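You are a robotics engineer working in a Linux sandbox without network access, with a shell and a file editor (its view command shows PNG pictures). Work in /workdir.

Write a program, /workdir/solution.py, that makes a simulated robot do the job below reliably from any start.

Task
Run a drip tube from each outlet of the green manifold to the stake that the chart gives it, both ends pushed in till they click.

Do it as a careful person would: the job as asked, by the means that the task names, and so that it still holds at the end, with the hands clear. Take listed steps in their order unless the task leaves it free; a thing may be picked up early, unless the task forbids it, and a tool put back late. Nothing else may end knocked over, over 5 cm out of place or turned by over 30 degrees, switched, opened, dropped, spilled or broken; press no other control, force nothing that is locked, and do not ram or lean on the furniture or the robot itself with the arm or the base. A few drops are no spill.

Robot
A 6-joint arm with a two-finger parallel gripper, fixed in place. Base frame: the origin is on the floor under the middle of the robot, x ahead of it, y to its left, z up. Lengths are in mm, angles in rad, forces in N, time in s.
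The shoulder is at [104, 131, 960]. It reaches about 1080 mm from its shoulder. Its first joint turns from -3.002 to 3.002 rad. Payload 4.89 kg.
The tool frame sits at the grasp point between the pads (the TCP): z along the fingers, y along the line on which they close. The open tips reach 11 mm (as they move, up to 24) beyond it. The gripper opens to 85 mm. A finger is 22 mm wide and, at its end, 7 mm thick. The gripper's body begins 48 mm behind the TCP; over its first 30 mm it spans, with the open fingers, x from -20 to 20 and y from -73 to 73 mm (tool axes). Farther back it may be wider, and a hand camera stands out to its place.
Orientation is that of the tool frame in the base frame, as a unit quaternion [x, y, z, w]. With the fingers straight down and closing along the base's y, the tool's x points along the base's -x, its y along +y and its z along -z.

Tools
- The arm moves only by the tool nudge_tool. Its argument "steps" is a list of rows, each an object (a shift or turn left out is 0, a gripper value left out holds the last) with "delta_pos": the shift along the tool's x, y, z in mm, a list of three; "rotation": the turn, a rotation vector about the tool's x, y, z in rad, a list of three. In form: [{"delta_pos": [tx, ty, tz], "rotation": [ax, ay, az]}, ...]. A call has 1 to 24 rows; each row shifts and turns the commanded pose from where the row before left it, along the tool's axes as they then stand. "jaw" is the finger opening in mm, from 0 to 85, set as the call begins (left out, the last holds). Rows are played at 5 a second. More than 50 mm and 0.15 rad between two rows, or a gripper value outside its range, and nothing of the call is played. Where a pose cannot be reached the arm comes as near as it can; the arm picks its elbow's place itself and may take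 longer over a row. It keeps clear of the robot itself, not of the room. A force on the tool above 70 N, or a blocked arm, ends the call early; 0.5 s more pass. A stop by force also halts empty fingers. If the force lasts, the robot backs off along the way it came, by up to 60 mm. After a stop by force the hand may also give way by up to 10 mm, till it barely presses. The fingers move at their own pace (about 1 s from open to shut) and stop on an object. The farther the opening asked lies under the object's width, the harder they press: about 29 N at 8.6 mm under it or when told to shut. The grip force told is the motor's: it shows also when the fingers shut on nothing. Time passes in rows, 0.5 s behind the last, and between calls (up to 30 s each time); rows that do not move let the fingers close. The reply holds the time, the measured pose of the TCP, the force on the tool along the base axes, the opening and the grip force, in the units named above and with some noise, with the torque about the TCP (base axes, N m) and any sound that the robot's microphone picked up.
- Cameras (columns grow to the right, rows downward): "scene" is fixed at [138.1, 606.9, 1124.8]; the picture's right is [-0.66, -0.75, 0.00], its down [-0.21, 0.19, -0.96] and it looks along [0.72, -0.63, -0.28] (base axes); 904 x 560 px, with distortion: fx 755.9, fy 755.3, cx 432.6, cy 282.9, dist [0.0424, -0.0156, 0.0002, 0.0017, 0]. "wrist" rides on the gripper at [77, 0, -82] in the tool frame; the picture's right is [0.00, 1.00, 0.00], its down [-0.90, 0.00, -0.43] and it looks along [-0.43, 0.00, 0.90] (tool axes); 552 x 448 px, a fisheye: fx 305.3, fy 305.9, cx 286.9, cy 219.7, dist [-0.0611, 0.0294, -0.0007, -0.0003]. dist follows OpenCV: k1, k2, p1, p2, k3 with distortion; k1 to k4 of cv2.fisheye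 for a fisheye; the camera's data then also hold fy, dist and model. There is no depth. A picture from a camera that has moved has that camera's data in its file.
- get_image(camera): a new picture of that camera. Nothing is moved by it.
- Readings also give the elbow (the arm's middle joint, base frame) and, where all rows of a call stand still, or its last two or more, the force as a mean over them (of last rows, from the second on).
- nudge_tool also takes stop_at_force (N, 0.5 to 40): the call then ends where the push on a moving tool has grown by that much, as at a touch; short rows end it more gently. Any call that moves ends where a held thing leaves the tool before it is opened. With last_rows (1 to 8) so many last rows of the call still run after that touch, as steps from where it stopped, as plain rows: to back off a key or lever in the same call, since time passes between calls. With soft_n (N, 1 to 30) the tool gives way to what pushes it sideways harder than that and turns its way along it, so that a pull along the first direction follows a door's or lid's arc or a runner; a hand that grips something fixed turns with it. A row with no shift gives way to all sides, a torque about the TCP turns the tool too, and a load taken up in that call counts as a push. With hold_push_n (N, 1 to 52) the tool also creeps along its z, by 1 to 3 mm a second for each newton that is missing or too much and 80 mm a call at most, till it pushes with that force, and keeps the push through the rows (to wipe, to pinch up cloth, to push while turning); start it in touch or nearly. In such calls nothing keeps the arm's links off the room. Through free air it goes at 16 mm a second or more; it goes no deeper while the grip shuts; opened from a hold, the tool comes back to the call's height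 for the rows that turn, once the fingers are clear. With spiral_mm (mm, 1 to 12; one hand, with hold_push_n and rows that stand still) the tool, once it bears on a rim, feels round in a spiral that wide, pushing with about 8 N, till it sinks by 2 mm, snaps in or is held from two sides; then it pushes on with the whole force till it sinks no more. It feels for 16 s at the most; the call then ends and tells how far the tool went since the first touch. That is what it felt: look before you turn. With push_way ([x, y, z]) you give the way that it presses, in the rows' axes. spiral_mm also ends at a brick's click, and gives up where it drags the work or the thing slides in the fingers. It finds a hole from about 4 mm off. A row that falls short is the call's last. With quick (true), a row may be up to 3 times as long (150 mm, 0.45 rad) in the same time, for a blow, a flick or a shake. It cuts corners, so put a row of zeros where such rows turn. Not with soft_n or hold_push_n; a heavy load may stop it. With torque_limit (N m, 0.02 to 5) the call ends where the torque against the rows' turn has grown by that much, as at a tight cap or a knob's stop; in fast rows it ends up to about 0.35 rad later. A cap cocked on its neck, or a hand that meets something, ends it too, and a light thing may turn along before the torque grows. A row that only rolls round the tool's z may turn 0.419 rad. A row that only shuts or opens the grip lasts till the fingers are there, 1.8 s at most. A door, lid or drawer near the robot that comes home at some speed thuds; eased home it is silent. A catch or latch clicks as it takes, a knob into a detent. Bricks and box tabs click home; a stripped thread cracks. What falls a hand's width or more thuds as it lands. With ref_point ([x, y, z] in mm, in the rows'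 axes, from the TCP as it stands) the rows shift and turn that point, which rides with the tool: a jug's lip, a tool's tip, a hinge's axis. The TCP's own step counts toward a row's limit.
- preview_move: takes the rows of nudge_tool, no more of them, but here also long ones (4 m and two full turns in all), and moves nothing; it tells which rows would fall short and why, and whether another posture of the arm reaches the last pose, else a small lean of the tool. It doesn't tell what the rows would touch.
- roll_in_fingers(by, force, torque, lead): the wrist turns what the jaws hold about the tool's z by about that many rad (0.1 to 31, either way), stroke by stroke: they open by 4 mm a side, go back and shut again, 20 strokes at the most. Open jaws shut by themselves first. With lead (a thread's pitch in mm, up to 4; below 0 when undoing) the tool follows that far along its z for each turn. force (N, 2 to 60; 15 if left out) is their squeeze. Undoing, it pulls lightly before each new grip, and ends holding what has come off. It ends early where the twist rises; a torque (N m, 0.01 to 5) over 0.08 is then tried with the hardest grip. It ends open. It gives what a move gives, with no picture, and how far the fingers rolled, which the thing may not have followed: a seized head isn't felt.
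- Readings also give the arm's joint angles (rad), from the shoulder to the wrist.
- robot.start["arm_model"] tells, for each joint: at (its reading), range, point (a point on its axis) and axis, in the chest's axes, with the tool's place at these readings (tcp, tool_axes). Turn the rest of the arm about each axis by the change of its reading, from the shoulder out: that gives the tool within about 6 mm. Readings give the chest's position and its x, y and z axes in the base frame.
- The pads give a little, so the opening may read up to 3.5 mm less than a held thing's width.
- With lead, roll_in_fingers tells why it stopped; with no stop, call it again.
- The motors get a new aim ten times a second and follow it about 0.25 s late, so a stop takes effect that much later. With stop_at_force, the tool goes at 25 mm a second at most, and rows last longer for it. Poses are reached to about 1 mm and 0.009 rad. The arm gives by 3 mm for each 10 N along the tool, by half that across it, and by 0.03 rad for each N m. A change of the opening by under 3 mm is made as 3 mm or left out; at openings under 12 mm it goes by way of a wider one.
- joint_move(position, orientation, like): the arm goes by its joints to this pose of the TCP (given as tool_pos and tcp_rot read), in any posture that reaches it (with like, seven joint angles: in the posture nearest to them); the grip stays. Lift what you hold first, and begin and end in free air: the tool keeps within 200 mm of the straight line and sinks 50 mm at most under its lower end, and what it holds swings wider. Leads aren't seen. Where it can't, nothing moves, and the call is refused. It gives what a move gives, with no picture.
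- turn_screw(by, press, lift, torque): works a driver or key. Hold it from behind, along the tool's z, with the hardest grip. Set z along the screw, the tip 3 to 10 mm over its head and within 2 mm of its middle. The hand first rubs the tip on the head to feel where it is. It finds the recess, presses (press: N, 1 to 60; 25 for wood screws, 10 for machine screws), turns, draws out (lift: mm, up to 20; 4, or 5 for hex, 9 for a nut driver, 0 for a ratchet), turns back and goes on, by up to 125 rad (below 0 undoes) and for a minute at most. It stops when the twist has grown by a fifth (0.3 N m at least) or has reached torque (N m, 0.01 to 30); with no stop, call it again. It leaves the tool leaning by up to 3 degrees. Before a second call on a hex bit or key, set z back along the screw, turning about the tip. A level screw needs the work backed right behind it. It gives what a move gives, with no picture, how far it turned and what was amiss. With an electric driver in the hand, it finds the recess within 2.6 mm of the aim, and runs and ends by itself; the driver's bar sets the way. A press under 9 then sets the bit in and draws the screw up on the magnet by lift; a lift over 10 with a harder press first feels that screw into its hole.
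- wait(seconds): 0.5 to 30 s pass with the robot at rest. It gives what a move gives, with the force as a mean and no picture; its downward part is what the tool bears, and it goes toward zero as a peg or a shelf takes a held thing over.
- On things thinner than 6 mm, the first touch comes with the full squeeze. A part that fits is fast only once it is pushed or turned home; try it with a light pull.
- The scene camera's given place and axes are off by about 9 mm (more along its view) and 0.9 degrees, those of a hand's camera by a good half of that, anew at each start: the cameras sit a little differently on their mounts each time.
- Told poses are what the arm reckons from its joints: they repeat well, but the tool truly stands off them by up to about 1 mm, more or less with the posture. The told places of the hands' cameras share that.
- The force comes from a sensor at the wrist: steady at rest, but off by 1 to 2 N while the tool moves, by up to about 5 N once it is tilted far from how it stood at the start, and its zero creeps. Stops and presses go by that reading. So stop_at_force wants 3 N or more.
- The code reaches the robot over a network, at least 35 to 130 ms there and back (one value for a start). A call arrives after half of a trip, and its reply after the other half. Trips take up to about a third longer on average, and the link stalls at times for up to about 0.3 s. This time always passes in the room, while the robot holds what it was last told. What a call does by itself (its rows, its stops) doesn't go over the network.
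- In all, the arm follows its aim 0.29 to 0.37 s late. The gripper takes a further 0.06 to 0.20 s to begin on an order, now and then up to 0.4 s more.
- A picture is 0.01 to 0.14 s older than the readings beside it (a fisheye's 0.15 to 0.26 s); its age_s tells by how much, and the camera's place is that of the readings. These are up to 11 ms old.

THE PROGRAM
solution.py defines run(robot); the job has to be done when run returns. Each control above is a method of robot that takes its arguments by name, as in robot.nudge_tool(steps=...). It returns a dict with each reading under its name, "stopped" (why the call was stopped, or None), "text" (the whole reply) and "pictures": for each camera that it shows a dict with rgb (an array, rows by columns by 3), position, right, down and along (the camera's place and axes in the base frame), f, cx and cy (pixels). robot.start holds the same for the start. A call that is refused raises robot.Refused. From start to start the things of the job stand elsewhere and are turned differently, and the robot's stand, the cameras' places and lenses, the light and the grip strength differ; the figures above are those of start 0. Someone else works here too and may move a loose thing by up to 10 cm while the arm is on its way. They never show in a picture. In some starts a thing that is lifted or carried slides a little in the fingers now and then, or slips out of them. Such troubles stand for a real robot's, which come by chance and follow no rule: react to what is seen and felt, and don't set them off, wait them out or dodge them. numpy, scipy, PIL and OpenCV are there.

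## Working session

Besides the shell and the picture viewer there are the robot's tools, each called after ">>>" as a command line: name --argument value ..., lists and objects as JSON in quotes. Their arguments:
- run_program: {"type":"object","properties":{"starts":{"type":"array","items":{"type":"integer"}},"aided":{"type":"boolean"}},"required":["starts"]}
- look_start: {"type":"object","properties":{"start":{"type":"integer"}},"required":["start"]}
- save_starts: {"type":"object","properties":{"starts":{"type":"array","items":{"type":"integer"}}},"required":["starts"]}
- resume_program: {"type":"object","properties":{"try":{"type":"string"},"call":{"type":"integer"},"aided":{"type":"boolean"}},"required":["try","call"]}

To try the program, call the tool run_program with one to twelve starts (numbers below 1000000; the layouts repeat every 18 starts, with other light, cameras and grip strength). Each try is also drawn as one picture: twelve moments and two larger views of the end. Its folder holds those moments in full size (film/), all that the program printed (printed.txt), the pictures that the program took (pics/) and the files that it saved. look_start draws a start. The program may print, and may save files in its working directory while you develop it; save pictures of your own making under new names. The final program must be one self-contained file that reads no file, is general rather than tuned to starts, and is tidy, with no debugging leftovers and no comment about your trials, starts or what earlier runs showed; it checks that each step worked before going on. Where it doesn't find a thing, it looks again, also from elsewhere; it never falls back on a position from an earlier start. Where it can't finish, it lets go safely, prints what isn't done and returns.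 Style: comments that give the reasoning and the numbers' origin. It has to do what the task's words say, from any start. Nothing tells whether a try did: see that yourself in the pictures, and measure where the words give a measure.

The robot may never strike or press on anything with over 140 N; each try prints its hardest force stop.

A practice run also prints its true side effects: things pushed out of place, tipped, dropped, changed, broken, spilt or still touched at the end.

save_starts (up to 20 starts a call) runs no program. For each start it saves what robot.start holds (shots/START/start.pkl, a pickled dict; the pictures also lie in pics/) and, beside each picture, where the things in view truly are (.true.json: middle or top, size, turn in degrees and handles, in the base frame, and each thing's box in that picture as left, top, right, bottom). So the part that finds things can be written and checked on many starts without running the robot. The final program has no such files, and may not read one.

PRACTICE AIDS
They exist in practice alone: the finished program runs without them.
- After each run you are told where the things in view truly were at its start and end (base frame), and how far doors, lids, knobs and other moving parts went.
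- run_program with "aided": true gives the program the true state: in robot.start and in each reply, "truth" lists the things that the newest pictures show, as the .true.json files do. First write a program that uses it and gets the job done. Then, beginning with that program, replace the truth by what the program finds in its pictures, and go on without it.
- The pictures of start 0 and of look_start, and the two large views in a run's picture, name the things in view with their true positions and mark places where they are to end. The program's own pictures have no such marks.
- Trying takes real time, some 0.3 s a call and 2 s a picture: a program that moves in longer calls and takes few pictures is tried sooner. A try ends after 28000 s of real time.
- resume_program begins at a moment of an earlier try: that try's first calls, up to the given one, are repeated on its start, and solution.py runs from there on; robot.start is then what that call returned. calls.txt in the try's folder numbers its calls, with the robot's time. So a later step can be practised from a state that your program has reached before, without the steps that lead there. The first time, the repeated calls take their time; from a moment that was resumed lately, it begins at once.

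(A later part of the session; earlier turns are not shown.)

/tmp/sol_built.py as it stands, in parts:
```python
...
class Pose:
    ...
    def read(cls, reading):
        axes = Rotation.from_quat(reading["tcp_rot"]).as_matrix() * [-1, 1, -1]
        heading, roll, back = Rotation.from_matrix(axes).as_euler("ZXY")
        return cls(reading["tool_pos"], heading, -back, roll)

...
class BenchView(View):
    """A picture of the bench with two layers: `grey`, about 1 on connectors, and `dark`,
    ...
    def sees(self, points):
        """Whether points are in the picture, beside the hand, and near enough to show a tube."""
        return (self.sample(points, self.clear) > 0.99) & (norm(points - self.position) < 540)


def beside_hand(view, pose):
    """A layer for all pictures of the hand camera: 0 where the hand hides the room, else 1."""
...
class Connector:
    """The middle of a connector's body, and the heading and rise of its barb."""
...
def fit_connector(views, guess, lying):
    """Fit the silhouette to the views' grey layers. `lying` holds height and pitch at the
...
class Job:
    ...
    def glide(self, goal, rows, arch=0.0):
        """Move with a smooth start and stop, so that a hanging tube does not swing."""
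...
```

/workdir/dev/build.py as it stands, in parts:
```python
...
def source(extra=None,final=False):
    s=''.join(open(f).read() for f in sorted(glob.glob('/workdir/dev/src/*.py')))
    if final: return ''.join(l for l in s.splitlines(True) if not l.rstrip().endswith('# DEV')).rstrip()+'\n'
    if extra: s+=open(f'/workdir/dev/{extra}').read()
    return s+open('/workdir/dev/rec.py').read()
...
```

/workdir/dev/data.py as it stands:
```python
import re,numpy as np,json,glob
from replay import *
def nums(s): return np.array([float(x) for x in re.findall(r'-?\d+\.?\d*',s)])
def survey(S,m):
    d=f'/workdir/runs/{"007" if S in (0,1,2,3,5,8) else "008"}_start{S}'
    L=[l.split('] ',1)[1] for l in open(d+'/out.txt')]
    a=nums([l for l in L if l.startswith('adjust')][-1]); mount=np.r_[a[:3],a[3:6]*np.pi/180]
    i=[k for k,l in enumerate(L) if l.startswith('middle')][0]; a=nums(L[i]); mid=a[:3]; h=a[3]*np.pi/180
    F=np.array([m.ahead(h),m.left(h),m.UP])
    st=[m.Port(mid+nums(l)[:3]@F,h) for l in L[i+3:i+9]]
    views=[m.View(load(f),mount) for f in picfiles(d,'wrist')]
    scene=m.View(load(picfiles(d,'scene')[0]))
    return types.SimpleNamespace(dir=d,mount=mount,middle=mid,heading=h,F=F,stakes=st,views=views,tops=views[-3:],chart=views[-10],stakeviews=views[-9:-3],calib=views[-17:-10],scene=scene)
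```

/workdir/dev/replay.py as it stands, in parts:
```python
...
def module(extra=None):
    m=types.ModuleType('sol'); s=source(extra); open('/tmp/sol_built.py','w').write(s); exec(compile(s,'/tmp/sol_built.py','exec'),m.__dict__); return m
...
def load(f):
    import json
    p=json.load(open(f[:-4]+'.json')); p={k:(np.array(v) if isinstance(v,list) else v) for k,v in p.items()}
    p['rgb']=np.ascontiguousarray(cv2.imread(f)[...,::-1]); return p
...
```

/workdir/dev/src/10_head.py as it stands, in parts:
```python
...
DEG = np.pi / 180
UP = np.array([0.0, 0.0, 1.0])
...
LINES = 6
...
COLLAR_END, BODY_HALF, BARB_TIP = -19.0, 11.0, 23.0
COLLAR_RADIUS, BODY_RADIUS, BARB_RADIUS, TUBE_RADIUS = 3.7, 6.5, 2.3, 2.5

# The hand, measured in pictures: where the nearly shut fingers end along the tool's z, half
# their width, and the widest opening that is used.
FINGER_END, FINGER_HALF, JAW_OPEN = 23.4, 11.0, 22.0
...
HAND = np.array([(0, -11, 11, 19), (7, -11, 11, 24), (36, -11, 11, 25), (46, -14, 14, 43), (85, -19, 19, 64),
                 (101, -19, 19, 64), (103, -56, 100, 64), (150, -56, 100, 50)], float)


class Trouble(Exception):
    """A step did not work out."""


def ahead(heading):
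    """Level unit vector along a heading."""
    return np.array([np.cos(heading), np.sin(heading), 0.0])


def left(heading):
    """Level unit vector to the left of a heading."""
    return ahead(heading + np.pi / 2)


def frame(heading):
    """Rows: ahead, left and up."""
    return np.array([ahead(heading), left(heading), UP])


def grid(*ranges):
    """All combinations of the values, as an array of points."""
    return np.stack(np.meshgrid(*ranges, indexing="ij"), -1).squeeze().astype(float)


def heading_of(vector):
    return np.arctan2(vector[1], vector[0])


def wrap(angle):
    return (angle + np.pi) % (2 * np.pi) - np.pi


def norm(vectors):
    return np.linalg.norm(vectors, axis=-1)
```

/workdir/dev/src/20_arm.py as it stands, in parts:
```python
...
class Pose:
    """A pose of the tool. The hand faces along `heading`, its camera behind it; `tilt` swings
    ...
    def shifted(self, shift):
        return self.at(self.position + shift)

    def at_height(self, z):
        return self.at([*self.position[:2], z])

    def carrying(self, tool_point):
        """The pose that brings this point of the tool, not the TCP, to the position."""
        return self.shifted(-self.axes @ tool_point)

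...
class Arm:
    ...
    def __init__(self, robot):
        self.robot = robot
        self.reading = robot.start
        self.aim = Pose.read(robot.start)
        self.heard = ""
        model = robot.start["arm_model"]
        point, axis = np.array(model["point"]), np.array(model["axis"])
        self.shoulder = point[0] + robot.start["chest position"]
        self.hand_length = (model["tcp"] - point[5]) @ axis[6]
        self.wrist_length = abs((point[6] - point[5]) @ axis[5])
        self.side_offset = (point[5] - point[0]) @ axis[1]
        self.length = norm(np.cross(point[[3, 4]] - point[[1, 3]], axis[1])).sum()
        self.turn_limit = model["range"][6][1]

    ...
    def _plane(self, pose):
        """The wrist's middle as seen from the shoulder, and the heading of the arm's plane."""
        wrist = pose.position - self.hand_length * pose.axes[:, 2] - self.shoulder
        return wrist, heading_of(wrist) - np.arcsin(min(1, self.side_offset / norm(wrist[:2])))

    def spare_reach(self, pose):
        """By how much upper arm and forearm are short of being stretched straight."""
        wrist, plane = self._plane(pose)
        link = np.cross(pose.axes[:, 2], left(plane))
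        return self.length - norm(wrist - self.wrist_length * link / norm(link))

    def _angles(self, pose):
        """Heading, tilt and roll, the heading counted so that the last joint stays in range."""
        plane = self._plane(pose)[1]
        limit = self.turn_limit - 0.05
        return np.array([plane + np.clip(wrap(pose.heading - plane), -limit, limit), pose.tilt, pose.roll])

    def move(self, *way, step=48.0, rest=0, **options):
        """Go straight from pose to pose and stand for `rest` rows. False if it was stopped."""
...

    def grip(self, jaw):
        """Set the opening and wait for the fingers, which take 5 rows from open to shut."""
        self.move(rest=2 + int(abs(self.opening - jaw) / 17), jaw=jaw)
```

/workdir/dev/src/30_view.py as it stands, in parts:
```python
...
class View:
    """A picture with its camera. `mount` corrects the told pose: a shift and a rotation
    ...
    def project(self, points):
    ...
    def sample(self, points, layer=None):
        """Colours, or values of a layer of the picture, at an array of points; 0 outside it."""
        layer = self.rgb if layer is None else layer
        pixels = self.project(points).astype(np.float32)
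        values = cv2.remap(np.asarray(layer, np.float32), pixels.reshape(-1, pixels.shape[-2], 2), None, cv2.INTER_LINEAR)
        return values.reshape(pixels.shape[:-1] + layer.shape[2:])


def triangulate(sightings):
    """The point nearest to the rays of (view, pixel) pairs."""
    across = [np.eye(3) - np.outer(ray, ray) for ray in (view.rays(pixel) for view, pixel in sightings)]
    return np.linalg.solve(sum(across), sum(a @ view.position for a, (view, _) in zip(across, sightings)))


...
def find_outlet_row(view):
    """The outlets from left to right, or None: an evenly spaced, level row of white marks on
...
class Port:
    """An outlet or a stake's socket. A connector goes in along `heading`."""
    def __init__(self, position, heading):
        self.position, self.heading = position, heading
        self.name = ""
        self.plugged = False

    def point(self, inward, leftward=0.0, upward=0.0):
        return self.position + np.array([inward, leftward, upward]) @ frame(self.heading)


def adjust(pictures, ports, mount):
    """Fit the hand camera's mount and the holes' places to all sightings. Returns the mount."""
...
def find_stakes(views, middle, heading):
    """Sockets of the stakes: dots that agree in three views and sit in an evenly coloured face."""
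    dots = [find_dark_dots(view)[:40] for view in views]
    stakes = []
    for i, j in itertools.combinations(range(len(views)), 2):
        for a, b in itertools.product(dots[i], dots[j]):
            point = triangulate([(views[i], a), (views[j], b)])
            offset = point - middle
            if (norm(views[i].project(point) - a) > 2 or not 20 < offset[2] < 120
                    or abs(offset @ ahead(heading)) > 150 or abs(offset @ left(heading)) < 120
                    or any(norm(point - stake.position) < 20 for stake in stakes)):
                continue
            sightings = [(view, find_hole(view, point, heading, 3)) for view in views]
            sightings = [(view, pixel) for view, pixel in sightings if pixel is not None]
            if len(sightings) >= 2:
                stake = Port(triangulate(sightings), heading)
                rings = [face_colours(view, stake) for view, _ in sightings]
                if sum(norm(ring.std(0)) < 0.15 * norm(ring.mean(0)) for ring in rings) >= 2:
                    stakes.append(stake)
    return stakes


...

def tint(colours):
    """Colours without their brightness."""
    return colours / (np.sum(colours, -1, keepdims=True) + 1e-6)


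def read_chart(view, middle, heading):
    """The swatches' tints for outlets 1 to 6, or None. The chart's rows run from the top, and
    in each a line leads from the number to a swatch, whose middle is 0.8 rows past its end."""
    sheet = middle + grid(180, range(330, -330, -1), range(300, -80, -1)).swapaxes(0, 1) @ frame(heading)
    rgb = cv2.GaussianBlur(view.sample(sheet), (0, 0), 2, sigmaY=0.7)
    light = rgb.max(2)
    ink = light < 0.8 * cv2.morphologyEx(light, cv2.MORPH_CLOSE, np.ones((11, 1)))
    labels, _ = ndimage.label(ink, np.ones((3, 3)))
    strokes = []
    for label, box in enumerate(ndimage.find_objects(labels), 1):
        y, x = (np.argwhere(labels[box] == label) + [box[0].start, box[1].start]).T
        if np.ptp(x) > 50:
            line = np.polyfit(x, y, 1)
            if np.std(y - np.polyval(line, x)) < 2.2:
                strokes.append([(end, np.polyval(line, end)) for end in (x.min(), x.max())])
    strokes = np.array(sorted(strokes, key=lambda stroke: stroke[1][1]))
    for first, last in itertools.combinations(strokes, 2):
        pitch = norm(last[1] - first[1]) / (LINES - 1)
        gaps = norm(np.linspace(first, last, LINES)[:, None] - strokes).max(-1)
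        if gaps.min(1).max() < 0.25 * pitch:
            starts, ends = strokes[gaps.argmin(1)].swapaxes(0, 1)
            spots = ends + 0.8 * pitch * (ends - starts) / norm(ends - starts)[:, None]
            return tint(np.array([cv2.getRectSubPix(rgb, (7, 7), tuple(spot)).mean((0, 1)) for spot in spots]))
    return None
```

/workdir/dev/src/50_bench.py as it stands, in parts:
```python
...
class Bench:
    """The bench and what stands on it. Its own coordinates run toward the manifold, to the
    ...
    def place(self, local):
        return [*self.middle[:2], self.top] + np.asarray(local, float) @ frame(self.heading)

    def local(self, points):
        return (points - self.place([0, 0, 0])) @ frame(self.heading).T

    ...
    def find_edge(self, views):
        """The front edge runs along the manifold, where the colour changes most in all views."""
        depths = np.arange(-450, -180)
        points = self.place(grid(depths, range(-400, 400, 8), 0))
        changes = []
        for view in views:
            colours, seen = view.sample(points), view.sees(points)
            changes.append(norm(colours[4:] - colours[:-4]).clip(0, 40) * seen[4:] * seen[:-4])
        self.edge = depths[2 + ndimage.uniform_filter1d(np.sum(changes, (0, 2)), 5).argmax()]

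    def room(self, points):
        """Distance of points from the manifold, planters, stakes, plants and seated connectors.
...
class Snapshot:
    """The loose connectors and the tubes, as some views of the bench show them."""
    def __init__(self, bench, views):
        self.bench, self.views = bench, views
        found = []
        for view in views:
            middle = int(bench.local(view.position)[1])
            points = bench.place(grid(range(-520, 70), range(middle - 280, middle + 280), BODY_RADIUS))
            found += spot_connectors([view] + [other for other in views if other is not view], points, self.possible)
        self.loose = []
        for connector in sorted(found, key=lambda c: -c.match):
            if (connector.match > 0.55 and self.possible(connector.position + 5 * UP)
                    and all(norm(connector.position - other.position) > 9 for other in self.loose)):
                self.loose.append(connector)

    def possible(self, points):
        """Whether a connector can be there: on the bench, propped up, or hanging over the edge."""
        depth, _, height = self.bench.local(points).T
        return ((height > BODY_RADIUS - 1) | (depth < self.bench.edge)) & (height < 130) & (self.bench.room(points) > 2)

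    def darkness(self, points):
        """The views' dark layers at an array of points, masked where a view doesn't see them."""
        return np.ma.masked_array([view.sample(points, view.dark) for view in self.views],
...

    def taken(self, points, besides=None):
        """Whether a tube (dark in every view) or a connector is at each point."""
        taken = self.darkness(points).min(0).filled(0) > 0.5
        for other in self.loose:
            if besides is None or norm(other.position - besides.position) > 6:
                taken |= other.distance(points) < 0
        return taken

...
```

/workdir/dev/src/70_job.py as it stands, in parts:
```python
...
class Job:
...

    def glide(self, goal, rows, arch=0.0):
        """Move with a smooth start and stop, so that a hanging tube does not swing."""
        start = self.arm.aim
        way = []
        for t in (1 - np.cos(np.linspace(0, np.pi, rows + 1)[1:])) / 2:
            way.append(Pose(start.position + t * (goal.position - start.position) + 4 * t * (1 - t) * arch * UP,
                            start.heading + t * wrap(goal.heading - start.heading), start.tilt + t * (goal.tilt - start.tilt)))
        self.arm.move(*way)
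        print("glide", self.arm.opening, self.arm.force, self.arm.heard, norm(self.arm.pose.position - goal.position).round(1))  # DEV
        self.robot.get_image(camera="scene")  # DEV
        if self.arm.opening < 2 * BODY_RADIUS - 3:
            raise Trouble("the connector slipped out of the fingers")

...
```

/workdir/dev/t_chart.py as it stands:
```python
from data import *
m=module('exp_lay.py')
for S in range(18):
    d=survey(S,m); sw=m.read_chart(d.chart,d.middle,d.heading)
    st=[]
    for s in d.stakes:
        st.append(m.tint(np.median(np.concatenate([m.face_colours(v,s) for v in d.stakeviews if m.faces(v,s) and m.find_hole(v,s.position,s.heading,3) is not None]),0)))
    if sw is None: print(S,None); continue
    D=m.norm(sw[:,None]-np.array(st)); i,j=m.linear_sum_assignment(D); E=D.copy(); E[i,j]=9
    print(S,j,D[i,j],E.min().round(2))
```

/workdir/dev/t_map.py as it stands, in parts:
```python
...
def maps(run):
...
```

```bash
cd /workdir/dev; python3 - <<'E'
s=open('/workdir/dev/src/50_bench.py').read()
s=s.replace('''        """The front edge runs along the manifold, where the colour changes most in all views."""
        depths = np.arange(-450, -180)
        points = self.place(grid(depths, range(-400, 400, 8), 0))
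        changes = []
        for view in views:
            colours, seen = view.sample(points), view.sees(points)
            changes.append(norm(colours[4:] - colours[:-4]).clip(0, 40) * seen[4:] * seen[:-4])
        self.edge = depths[2 + ndimage.uniform_filter1d(np.sum(changes, (0, 2)), 5).argmax()]
''','''        """The front edge: the line along the manifold across which the colour changes throughout."""
        depths = np.arange(-450, -180)
        changes = 0
        for view in views:
            points = self.place(grid(depths, self.local(view.position)[1] + np.arange(-150, 150, 5), 0))
            colours, seen = view.sample(points), view.sees(points)
            changes += np.percentile(norm(colours[4:] - colours[:-4]) * seen[4:] * seen[:-4], 30, axis=1)
        self.edge = depths[2 + changes.argmax()]
''')
open('/workdir/dev/src/50_bench.py','w').write(s)
E
cat > /tmp/t2.py <<'E'
import sys; sys.path.insert(0,'/workdir/dev')
from t_map import *
ims=[]
for run in sys.argv[2:]:
    for k,(p,b,views) in enumerate(maps(run)):
        if k%2: continue
        b.find_edge(views); s=m.Snapshot(b,views)
        odd=[c for c in s.loose if c.match<0.8 or not 4<b.local(c.position)[2]<12]
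        tube=lambda c: s.darkness(c.point(m.COLLAR_END-np.arange(3,10.))).mean()
        print(run,p,b.edge,len(s.loose),'mintube',round(min([tube(c) for c in s.loose if c not in odd]),2),[(len(ims)+i,*b.local(c.position).round().astype(int),round(c.match,2),round(tube(c),1)) for i,c in enumerate(odd)])
        for c in odd:
            v=min([v for v in views if v.sees(c.position[None])[0]] or views,key=lambda v:m.norm(v.position-c.position))
            im=cv2.resize(cv2.getRectSubPix(v.rgb,(64,64),tuple(v.project(c.position)))[::-1,::-1,::-1],None,fx=2,fy=2,interpolation=cv2.INTER_CUBIC)
            cv2.putText(im,sys.argv[1]+str(len(ims)),(2,12),0,.45,(0,255,255)); ims.append(im)
while len(ims)%12: ims.append(ims[0]*0)
cv2.imwrite(f'/tmp/{sys.argv[1]}.png',np.vstack([np.hstack(ims[i:i+12]) for i in range(0,len(ims),12)]))
E
python3 /tmp/t2.py a 11_2 11_9 > /tmp/o1 & python3 /tmp/t2.py b 11_17 > /tmp/o2; wait; cat /tmp/o1 /tmp/o2 | tr -d ' '
python3 - <<'E'
import sys; sys.path.insert(0,'/workdir/dev')
from data import *
m=module('exp_lay.py')
c=np.hstack([survey(S,m).chart.rgb[::-1,::-1,::-1][60:330,20:532] for S in (4,10,11)])
cv2.imwrite('/tmp/a.png',np.vstack([cv2.imread('/tmp/a.png'),cv2.imread('/tmp/b.png'),c]))
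E
```

```text
11_221-30814mintube0.6[(0,-335,81,-9,0.64,0.3),(1,-335,-105,-9,0.57,0.3)]
11_244-30814mintube0.69[(2,-301,-124,63,0.71,0.4),(3,-335,80,-9,0.6,0.3),(4,-334,-102,-3,0.58,0.0)]
11_268-30811mintube0.7[(5,-337,79,-6,0.62,0.0),(6,-334,-103,-7,0.58,0.2)]
11_292-30812mintube0.63[(7,-302,-125,61,0.72,0.4),(8,-8,91,45,0.7,0.7),(9,-7,53,45,0.66,0.4),(10,-336,79,-8,0.63,0.0),(11,-334,-105,-9,0.56,0.0)]
11_2110-30811mintube0.68[(12,-322,-73,36,0.65,0.0),(13,-8,53,45,0.65,0.3),(14,-7,90,45,0.63,0.2),(15,-335,79,-7,0.63,0.0)]
11_2134-30812mintube0.73[(16,-360,-142,-56,0.7,0.2),(17,-7,17,46,0.66,0.3),(18,-17,64,75,0.64,0.6),(19,-18,32,76,0.62,0.6),(20,-335,79,-6,0.61,0.0),(21,-4,88,44,0.6,0.4),(22,-27,40,99,0.58,0.3)]
11_921-30913mintube0.6[(23,-3,-58,84,0.56,0.1)]
11_945-30912mintube0.52[(24,-34,84,68,0.66,0.2),(25,3,-20,73,0.56,0.1)]
11_969-3099mintube0.58[(26,-34,80,70,0.57,0.3)]
11_992-30910mintube0.46[(27,-21,65,71,0.67,0.5),(28,5,-19,72,0.59,0.1),(29,0,-55,78,0.55,0.0)]
11_9115-30910mintube0.34[(30,-19,-65,74,0.66,0.5),(31,-19,64,72,0.63,0.4),(32,-7,53,45,0.59,0.3),(33,-35,-3,119,0.56,0.1)]
11_9137-30911mintube0.39[(34,-21,65,72,0.69,0.8),(35,-19,-63,71,0.67,0.5),(36,-7,53,46,0.59,0.4),(37,35,122,1,0.57,0.0),(38,-36,-1,118,0.55,0.1)]
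11_1721-30911mintube0.62[]
11_1744-30810mintube0.57[]
11_1766-30913mintube0.54[(0,-8,89,45,0.64,0.1),(1,2,-91,52,0.56,0.9)]
11_1790-30912mintube0.59[(2,-236,259,13,0.92,0.8),(3,-9,-55,44,0.71,0.3),(4,-9,89,44,0.66,0.3),(5,4,-92,51,0.57,0.9)]
11_17114-3089mintube0.71[(6,-23,-34,75,0.69,0.7),(7,-8,-55,45,0.67,0.3),(8,-8,89,45,0.65,0.3)]Traceback (most recent call last):
  File "/tmp/t2.py", line 10, in <module>
    print(run,p,b.edge,len(s.loose),'mintube',round(min([tube(c) for c in s.loose if c not in odd]),2),[(len(ims)+i,*b.local(c.position).round().astype(int),round(c.match,2),round(tube(c),1)) for i,c in enumerate(odd)])
                                                                                                                                                                              ~~~~~^^^^^^^^^^^
TypeError: type MaskedConstant doesn't define __round__ method
[ WARN:0@0.709] global loadsave.cpp:275 findDecoder imread_('/tmp/b.png'): can't open/read file: check file path/integrity
Traceback (most recent call last):
  File "<stdin>", line 5, in <module>
ValueError: all the input arrays must have same number of dimensions, but the array at index 0 has 3 dimension(s) and the array at index 1 has 2 dimension(s)
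```

View /tmp/a.png

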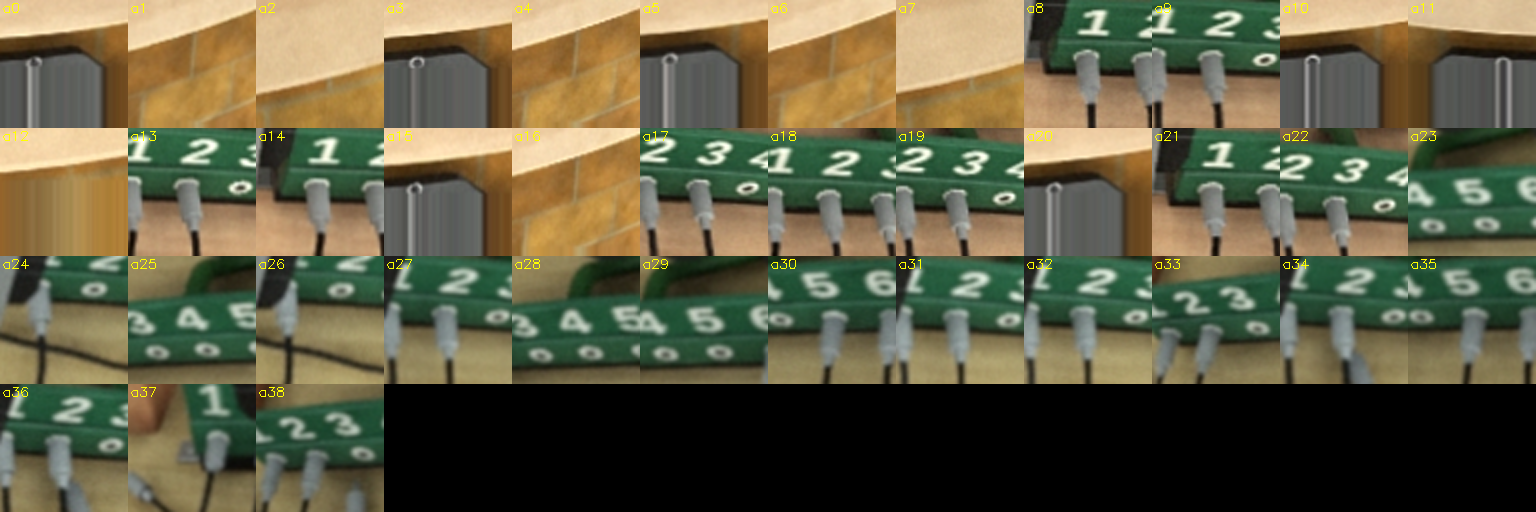

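```bash
cd /workdir/dev; python3 - <<'E'
import sys; sys.path.insert(0,'/workdir/dev')
from data import *
m=module('exp_lay.py')
ims=[]
for S in (4,10,11):
    d=survey(S,m); sheet = d.middle + m.grid(180, range(330, -330, -1), range(300, -80, -1)).swapaxes(0, 1) @ m.frame(d.heading)
    rgb = cv2.GaussianBlur(d.chart.sample(sheet), (0, 0), 2, sigmaY=0.7); light = rgb.max(2)
    ink = light < 0.8 * cv2.morphologyEx(light, cv2.MORPH_CLOSE, np.ones((11, 1)))
    rgb[ink]=(255,0,255); ims.append(rgb[:,60:600,::-1].astype(np.uint8))
cv2.imwrite('/tmp/a.png',np.hstack(ims))
E
```

```text
(no output)
```

View /tmp/a.png

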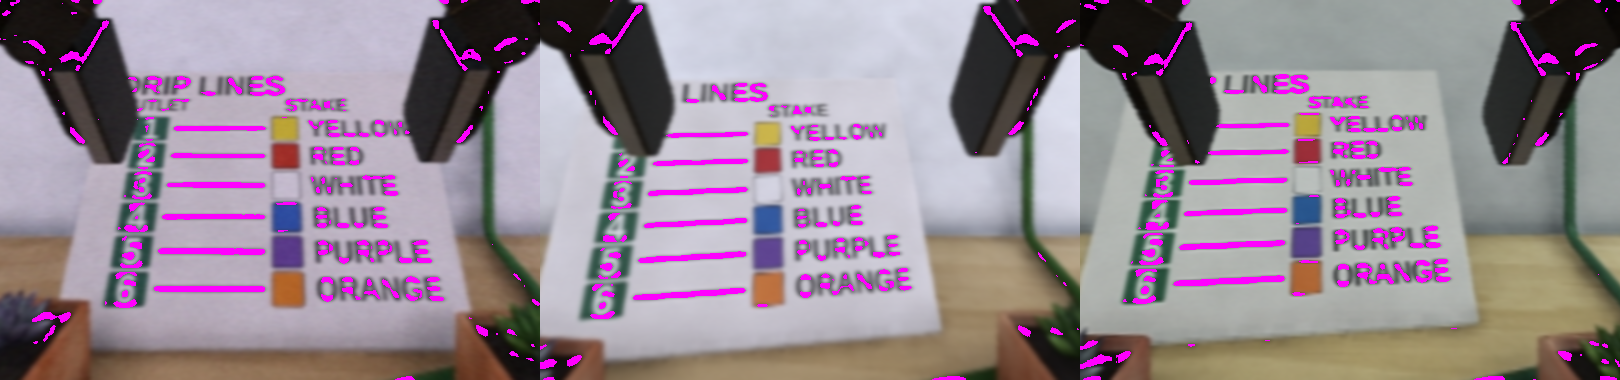

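```bash
cd /workdir/dev; python3 - <<'E'
def sub(f,*pairs):
    s=open('/workdir/dev/src/'+f).read()
    for a,b in pairs:
        assert s.count(a)==1,(f,a,s.count(a)); s=s.replace(a,b)
    open('/workdir/dev/src/'+f,'w').write(s)
open('/workdir/dev/ed.py','w').write('''def sub(f,*pairs):
    s=open('/workdir/dev/src/'+f).read()
    for a,b in pairs:
        assert s.count(a)==1,(f,a,s.count(a)); s=s.replace(a,b)
    open('/workdir/dev/src/'+f,'w').write(s)
''')
sub('30_view.py',
('''def tint(colours):
    """Colours without their brightness."""
    return colours / (np.sum(colours, -1, keepdims=True) + 1e-6)
''','''def tint(colour):
    """A colour's hue as a vector: about 1 long for any vivid paint, short for white."""
    vivid = colour - colour.mean()
    return vivid / np.hypot(norm(vivid), 0.3 * colour.mean() + 1)
'''),
('''    sheet = middle + grid(180, range(330, -330, -1), range(300, -80, -1)).swapaxes(0, 1) @ frame(heading)
''','''    slope = np.cos(25 * DEG) * UP + np.sin(25 * DEG) * ahead(heading)
    sheet = middle + 150 * ahead(heading) + grid(range(320, -80, -1), range(380, -380, -1)) @ [slope, left(heading)]
'''),
('''    for first, last in itertools.combinations(strokes, 2):
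        pitch = norm(last[1] - first[1]) / (LINES - 1)
        gaps = norm(np.linspace(first, last, LINES)[:, None] - strokes).max(-1)
''','''    for (_, first), (_, last) in itertools.combinations(strokes, 2):
        pitch = norm(last - first) / (LINES - 1)
        gaps = norm(np.linspace(first, last, LINES)[:, None] - strokes[:, 1])
'''),
("return tint(np.array([cv2.getRectSubPix(rgb, (7, 7), tuple(spot)).mean((0, 1)) for spot in spots]))","return np.array([tint(cv2.getRectSubPix(rgb, (7, 7), tuple(spot)).mean((0, 1))) for spot in spots])"),
("The chart's rows run from the top, and\n    in each a line leads from the number to a swatch, whose middle is 0.8 rows past its end.","The chart leans back behind the manifold.\n    In each row, from the top, a line leads from the number to a swatch 0.8 rows past its end."),
('''        self.name = ""
        self.plugged = False
''','''        self.name, self.tint, self.plugged = "", None, False
'''),
('''                if sum(norm(ring.std(0)) < 0.15 * norm(ring.mean(0)) for ring in rings) >= 2:
                    stakes.append(stake)
''','''                even = [ring for ring in rings if norm(ring.std(0)) < 0.15 * norm(ring.mean(0))]
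                if len(even) >= 2:
                    stake.tint = tint(np.mean(even, (0, 1)))
                    stakes.append(stake)
'''),
("or abs(offset @ ahead(heading)) > 150 or abs(offset @ left(heading)) < 120","or abs(offset @ ahead(heading)) > 180 or (abs(offset @ left(heading)) < 120 and offset[2] < 50)"),
)
sub('50_bench.py',
('''            if (connector.match > 0.55 and self.possible(connector.position + 5 * UP)
                    and all(norm(connector.position - other.position) > 9 for other in self.loose)):
                self.loose.append(connector)
''','''            # Markings and the floor match up to 0.72, but not at the height of the bench, where
            # connectors that touch each other match as badly.
            lying = 2 < bench.local(connector.position)[2] < 20
            if (connector.match > (0.55 if lying else 0.75) and bench.room(connector.position) > -3 and self.has_tube(connector)
                    and all(norm(connector.position - other.position) > 9 for other in self.loose)):
                self.loose.append(connector)
'''),
('''    def taken(self''','''    def has_tube(self, connector):
        """Whether something dark lies across the line behind the collar; unseen counts as dark."""
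        behind = connector.point(COLLAR_END - np.arange(4, 12))[:, None] + np.outer(range(-3, 4), left(connector.heading))
        return self.darkness(behind).mean(0).filled(1).max(1).mean() > 0.4

    def taken(self'''))
sub('20_arm.py',
('''    def grip(self, jaw):''','''    def glide(self, goal, rows, arch=0.0):
        """Go over an arch with a smooth start and stop, so that a hanging tube does not swing."""
        start, a, b = self.aim.position, self._angles(self.aim), self._angles(goal)
        return self.move(*(Pose(start + t * (goal.position - start) + 4 * t * (1 - t) * arch * UP, *(a + t * (b - a)))
                           for t in (1 - np.cos(np.linspace(0, np.pi, rows + 1)[1:])) / 2))

    def grip(self, jaw):'''),
('''    def _angles(self, pose):''','''    def heading_toward(self, pose, side):
        """The pose's heading as near as the last joint allows. Pointing back at the robot, the hand
        keeps to the given side, since the way round by the other would coil a plugged tube."""
        plane = self._plane(pose)[1]
        turn = wrap(pose.heading - plane - side * 45 * DEG) + side * 45 * DEG
        return plane + np.clip(turn, 0.2 - self.turn_limit, self.turn_limit - 0.2)

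    def _angles(self, pose):'''),
('''        self.heard = ""
''','''        self.heard = ""
        self.idle_force = np.zeros(3)
''') ,('''        self.idle_force = np.zeros(3)
''',''))
sub('10_head.py',("COLLAR_RADIUS, BODY_RADIUS, BARB_RADIUS, TUBE_RADIUS = 3.7, 6.5, 2.3, 2.5\n","COLLAR_RADIUS, BODY_RADIUS, BARB_RADIUS, TUBE_RADIUS = 3.7, 6.5, 2.3, 2.5\nBARB = BARB_TIP - BODY_HALF\n"))
E
cat > src/60_eyes.py <<'E'

# ---------------------------------------------------------------------------- looking round

class Surveyor:
    """Takes the hand camera to where it can measure things, and keeps `bench` up to date."""

    def __init__(self, robot, arm):
        self.robot, self.arm = robot, arm
        self.mount = np.zeros(6)
        self.bench = self.clear = None

    def look(self, *way, **options):
        """Go along the way, let the arm settle (pictures are up to 0.26 s old) and take a picture."""
        if way:
            self.arm.move(*way, rest=6, **options)
        return View(self.robot.get_image(camera="wrist")["pictures"]["wrist"], self.mount)

    def viewpoint(self, target, distance, heading, tilt, roll=0.0, below=0.0):
        """The pose from which the hand camera has the target `below` rad under its axis, where
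        the fingers don't hide it; drawn back toward the shoulder if it is out of reach."""
        angle = CAMERA_LEAN - below
        pose = Pose(target, heading, tilt, roll).carrying(CAMERA + distance * np.array([-np.sin(angle), 0, np.cos(angle)]))
        while self.arm.spare_reach(pose) < 15:
            pose = pose.shifted(-5 * ahead(heading_of(pose.position - self.arm.shoulder)))
        return pose

    def rise(self):
        if self.bench and self.arm.aim.position[2] < self.bench.top + TRAVEL_HEIGHT - 5:
            self.arm.move(self.arm.aim.at_height(self.bench.top + TRAVEL_HEIGHT), step=30)

    def survey(self):
        """Measure all ports. Returns the lines as (outlet, stake) pairs."""
        pictures = self.measure_outlets(self.find_manifold())
        bench = self.bench
        for side, attempt in zip((1, -1, -1, 1, 1, -1), (0, 0, 1, 1, 2, 2)):
            if len(bench.stakes) < LINES:
                found, views = self.scan_planter(side, attempt)
                bench.stakes += [new for new in found if all(norm(new.position - s.position) > 20 for s in bench.stakes)]
                pictures += [view.picture for view in views]
        if len(bench.stakes) < LINES:
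            raise Trouble("not all stakes were found")
        bench.stakes = self.stakes_by_chart()
        self.mount = adjust(pictures, bench.outlets + bench.stakes, self.mount)
        for number, (outlet, stake) in enumerate(zip(bench.outlets, bench.stakes), 1):
            outlet.name, stake.name = f"outlet {number}", f"the stake of line {number}"
            row = sorted((s.position for s in bench.planter(bench.side(stake))), key=lambda p: bench.local(p)[1])
            stake.heading = heading_of(row[-1] - row[0]) - np.pi / 2
        return list(zip(bench.outlets, bench.stakes))

    def find_manifold(self):
        """The outlets, to a cm or two. The hand pans at its starting height until it sees them."""
        height, shoulder = self.arm.aim.position[2], self.arm.shoulder
        # The scene camera is aimed at the work from about a metre, so the pan begins there.
        scene = self.robot.start["pictures"]["scene"]
        likely = scene["position"] + 1000 * np.array(scene["along"]) - shoulder
        for radius, pan in itertools.product((520, 620, 420), (0, 15, -15, 35, -35, 60, -60)):
            heading = heading_of(likely) + pan * DEG
            view = self.look(Pose(shoulder + radius * ahead(heading), heading, 22 * DEG).at_height(height))
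            row = find_outlet_row(view)
            if row is not None:
                return row
        raise Trouble("the manifold was not found")

    def measure_outlets(self, row):
        """Measure the outlets and, by turning the hand about all axes, the camera's mount."""
        pictures, sightings = [], []
        for distance, turn, tilt, roll in ((300, 0, 25, 0), (240, 40, 15, 0), (230, 0, 20, -25), (210, 0, 38, 0),
                                           (230, 0, 20, 25), (240, -40, 15, 0), (200, 0, 12, 0)):
            heading = heading_of(row[0] - row[-1]) - np.pi / 2
            view = self.look(self.viewpoint(row.mean(0), distance, heading + turn * DEG, tilt * DEG, roll * DEG))
            pictures.append(view.picture)
            seen = find_outlet_row(view)
            if seen is not None:
                sightings.append([(view, pixel) for pixel in view.project(seen)])
                row = np.array([triangulate(s) for s in zip(*sightings)]) if len(sightings) > 1 else seen
        if len(sightings) < 2:
            raise Trouble("the outlets could not be measured")
        outlets = [Port(place, heading) for place in row]
        for _ in range(2):
            self.mount = adjust(pictures, outlets, self.mount)
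        heading = heading_of(outlets[0].position - outlets[-1].position) - np.pi / 2
        self.bench = Bench([Port(outlet.position, heading) for outlet in outlets])
        return pictures

    def scan_planter(self, side, attempt):
        """The free sockets on one side, and the views. Further attempts look from elsewhere."""
        bench = self.bench
        target = bench.place([(0, side * 265, 100), (-50, side * 330, 130), (20, side * 190, 140)][attempt])
        self.rise()
        views = [self.look(self.viewpoint(target, distance, bench.heading + turn * DEG, tilt * DEG), jaw=85)
                 for distance, turn, tilt in ((250, 0, 30), (200, 25, 25), (200, -25, 25), (210, 0, 10))]
        return [stake for stake in find_stakes(views, bench.middle, bench.heading) if bench.side(stake) == side], views

    def stakes_by_chart(self):
        """The stakes in the order of the chart's swatches. Neighbouring paints' tints are 0.35 apart."""
        bench = self.bench
        for aside, distance in itertools.product((30, 110, -60), (380, 430)):
            target = bench.place([130, aside, 130])
            view = self.look(self.viewpoint(target, distance, bench.heading, 42 * DEG, below=6 * DEG))
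            swatches = read_chart(view, bench.middle, bench.heading)
            if swatches is not None:
                gaps = norm(swatches[:, None] - [stake.tint for stake in bench.stakes])
                rows, chosen = linear_sum_assignment(gaps ** 2)
                print("chart", gaps[rows, chosen], [round(bench.local(bench.stakes[k].position)[1]) for k in chosen])  # DEV
                if gaps[rows, chosen].max() < 0.35:
                    return [bench.stakes[k] for k in chosen]
        raise Trouble("the chart could not be read")

    def find_planter_again(self, side):
        """Follow a planter that is no longer where it was, by the colours of its free stakes."""
        planter = self.bench.planter(side)
        for attempt in range(3):
            places = {}
            for found in self.scan_planter(side, attempt)[0]:
                stake = min(planter, key=lambda s: norm(s.tint - found.tint))
                if norm(stake.tint - found.tint) < 0.25 and abs(stake.position[2] - found.position[2]) < 4:
                    places[stake] = found.position
            if places:
                return move_planter(planter, places)
        raise Trouble("a planter was not found again")

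    def look_down(self, target, distance, heading, tilt):
        view = self.look(self.viewpoint(target, distance, heading, tilt, below=15 * DEG), jaw=JAW_OPEN)
        if self.clear is None:
            self.clear = beside_hand(view, self.arm.pose)
        wood = self.bench.place(grid(range(-290, -40, 10), range(-550, 550, 10), 0))
        return BenchView(view.picture, self.mount, wood, self.clear)

    def sweep(self, depth):
        """Five views along the bench, from three slants by turns so that every tube shows parallax."""
        bench = self.bench
        stations = [(340, 6), (170, -10), (0, 18), (-170, -10), (-340, 6)]
        if bench.local(self.arm.aim.position)[1] < 0:
            stations.reverse()
        self.rise()
        views = [self.look_down(bench.place([depth, aside, 0]), 350, bench.heading, tilt * DEG) for aside, tilt in stations]
        if bench.edge is None:
            bench.find_edge(views)
        return views

    def inspect(self, connector):
        """Measure a connector from close by, in two views from either side of it."""
        top = self.bench.top
        distance = 255 + max(0, top - connector.position[2])
        views = [self.look_down(connector.position + side * left(connector.heading), distance, connector.heading, 0)
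                 for side in (60, -60)]
        fit = fit_connector(views, connector, False)
        print("inspect", self.bench.local(fit.position), round(fit.pitch / DEG, 1), round(fit.match, 2), fit.position - connector.position)  # DEV
        if fit.match < 0.5 or norm(fit.position - connector.position) > 20:
            raise Trouble("the connector is no longer where it was seen")
        if fit.position[2] < top + BODY_RADIUS + 2.2 and abs(fit.pitch) < 5 * DEG:
            fit = fit_connector(views, Connector([*fit.position[:2], top + BODY_RADIUS], fit.heading), True)
        return fit


def move_planter(planter, places):
    """Shift a planter's stakes so that some come to their new places; with two, turn it as well."""
    old, new = (np.array(points)[:, :2] @ [1, 1j] for points in ([s.position for s in places], list(places.values())))
    turn = np.angle(np.vdot(old - old.mean(), new - new.mean())) if len(places) > 1 else 0.0
    print("planter", np.round(new - old, 1), round(turn / DEG, 1))  # DEV
    for stake in planter:
        moved = new.mean() + (stake.position[:2] @ [1, 1j] - old.mean()) * np.exp(1j * turn)
        stake.position = np.array([moved.real, moved.imag, stake.position[2]])
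        stake.heading += turn

E
python3 - <<'E'
import sys; sys.path.insert(0,'/workdir/dev')
from ed import sub
sub('10_head.py',('''(150, -56, 100, 50)], float)
''','''(150, -56, 100, 50)], float)
# The hand camera's place in the tool frame and its lean toward the fingers, from the robot's data.
CAMERA, CAMERA_LEAN = np.array([77.0, 0.0, -82.0]), np.arcsin(0.43)
# With the TCP this high over the bench, the fingertips clear the stakes (115) and their plants.
TRAVEL_HEIGHT = 165.0
'''))
E
sed -i 's/^m=module.*/m=module("exp_probe.py")/' t_chart.py t_map.py; python3 t_chart.py | cut -c1-70; python3 - <<'E'
import pickle
s,log=pickle.load(open('/workdir/runs/011_start0/log.pkl','rb'))
print(s['arm_model']['range'])
for i in (49,66,315): print(log[i][0],{k:v for k,v in log[i][1].items() if k!='steps'},log[i][2]['text'][:700],'\n')
E
```

```text
0 [1 0 3 2 4 5] [0.06 0.01 0.09 0.02 0.06 0.05] 0.35
1 [1 0 3 2 4 5] [0.05 0.02 0.06 0.02 0.07 0.02] 0.38
2 [1 0 3 2 4 5] [0.05 0.   0.07 0.02 0.09 0.04] 0.35
3 [1 0 3 2 4 5] [0.09 0.03 0.06 0.01 0.04 0.08] 0.33
4 [1 0 3 2 4 5] [0.03 0.09 0.12 0.03 0.08 0.03] 0.3
5 [1 0 3 2 4 5] [0.04 0.14 0.19 0.06 0.09 0.05] 0.38
6 [1 0 3 2 4 5] [0.03 0.15 0.1  0.07 0.14 0.08] 0.29
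7 [1 0 3 2 4 5] [0.08 0.03 0.06 0.04 0.04 0.08] 0.28
8 [1 0 3 2 4 5] [0.04 0.12 0.02 0.07 0.11 0.06] 0.31
9 [1 0 3 2 4 5] [0.05 0.07 0.07 0.04 0.09 0.02] 0.38
10 [1 0 3 2 4 5] [0.03 0.13 0.08 0.06 0.09 0.07] 0.3
11 [1 0 3 2 4 5] [0.01 0.07 0.05 0.04 0.07 0.01] 0.4
12 [1 0 3 2 4 5] [0.04 0.03 0.09 0.   0.08 0.04] 0.34
13 [1 0 3 2 4 5] [0.03 0.09 0.08 0.06 0.07 0.02] 0.39
14 [1 0 3 2 4 5] [0.03 0.03 0.12 0.01 0.08 0.03] 0.33
15 [1 0 3 2 4 5] [0.04 0.04 0.1  0.04 0.09 0.03] 0.34
16 [1 0 3 2 4 5] [0.03 0.12 0.04 0.06 0.1  0.1 ] 0.33
17 [1 0 3 2 4 5] [0.04 0.03 0.09 0.02 0.08 0.02] 0.39
[[-2.96706, 2.96706], [-1.65806, 1.95477], [0.0, 0.0], [0.03491, 2.86234], [-1.15192, 4.76475], [-2.96706, 2.96706], [-3.05433, 3.05433]]
nudge_tool {'stop_at_force': 4} time: 86.1
tool_pos: [843.2, 299.7, 760.8]
tcp_rot: [0.715, -0.698, -0.026, -0.022]
contact_force: [-1.2, -0.7, 0.5]
wrist_torque: [0.11, -0.16, 0.0]
opening: 21.5
grip_force: 0.2
joint angles: [0.185, 1.052, 0.0, 0.963, 2.025, 1.503, -1.41]
elbow: [422.1, 75.0, 1170.2]
joints allow a turn about the tool's z of: [4.363, -1.571]
chest position: [-0.1, -0.1, 959.9]
chest axes: [[1.0, 0.0, 0.0], [0.0, 1.0, 0.0], [0.0, 0.0, 1.0]]
stopped in row 13: the force on the tool changed by as much as was asked; the commanded pose now lies on the row's line, as far along as the tool got 

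nudge_tool {'stop_at_force': 5} time: 119.1
tool_pos: [884.3, 132.3, 793.9]
tcp_rot: [-0.018, 0.999, 0.001, 0.033]
contact_force: [-4.3, -1.9, -2.8]
wrist_torque: [0.08, 0.03, -0.02]
opening: 12.8
grip_force: 28.8
joint angles: [-0.003, 0.983, 0.0, 1.028, 2.077, 1.569, -0.038]
elbow: [414.0, 6.0, 1196.0]
joints allow a turn about the tool's z of: [2.967, -2.967]
chest position: [-0.1, -0.1, 959.9]
chest axes: [[1.0, 0.0, 0.0], [0.0, 1.0, 0.0], [0.0, 0.0, 1.0]] 

nudge_tool {} time: 526.6
tool_pos: [789.2, 84.5, 989.3]
tcp_rot: [-0.489, 0.844, 0.115, 0.188]
contact_force: [-3.6, -1.4, 3.8]
wrist_torque: [0.02, -0.32, -0.16]
opening: 0.0
grip_force: 23.2
joint angles: [-0.208, 0.497, 0.0, 1.44, 2.072, 1.147, -1.227]
elbow: [260.1, -35.2, 1334.0]
joints allow a turn about the tool's z of: [4.189, -1.745]
chest position: [-1.3, -0.1, 960.1]
chest axes: [[1.0, -0.0001, 0.0015], [0.0001, 1.0, 0.0001], [-0.0015, -0.0001, 1.0]]
heard: thud
stops so far: 1, the hardest at 75 N
stopped in row 14: the force on the tool passed its limit at 75 N (the readings are from after the stop); the commanded pose is now the measured one 
```

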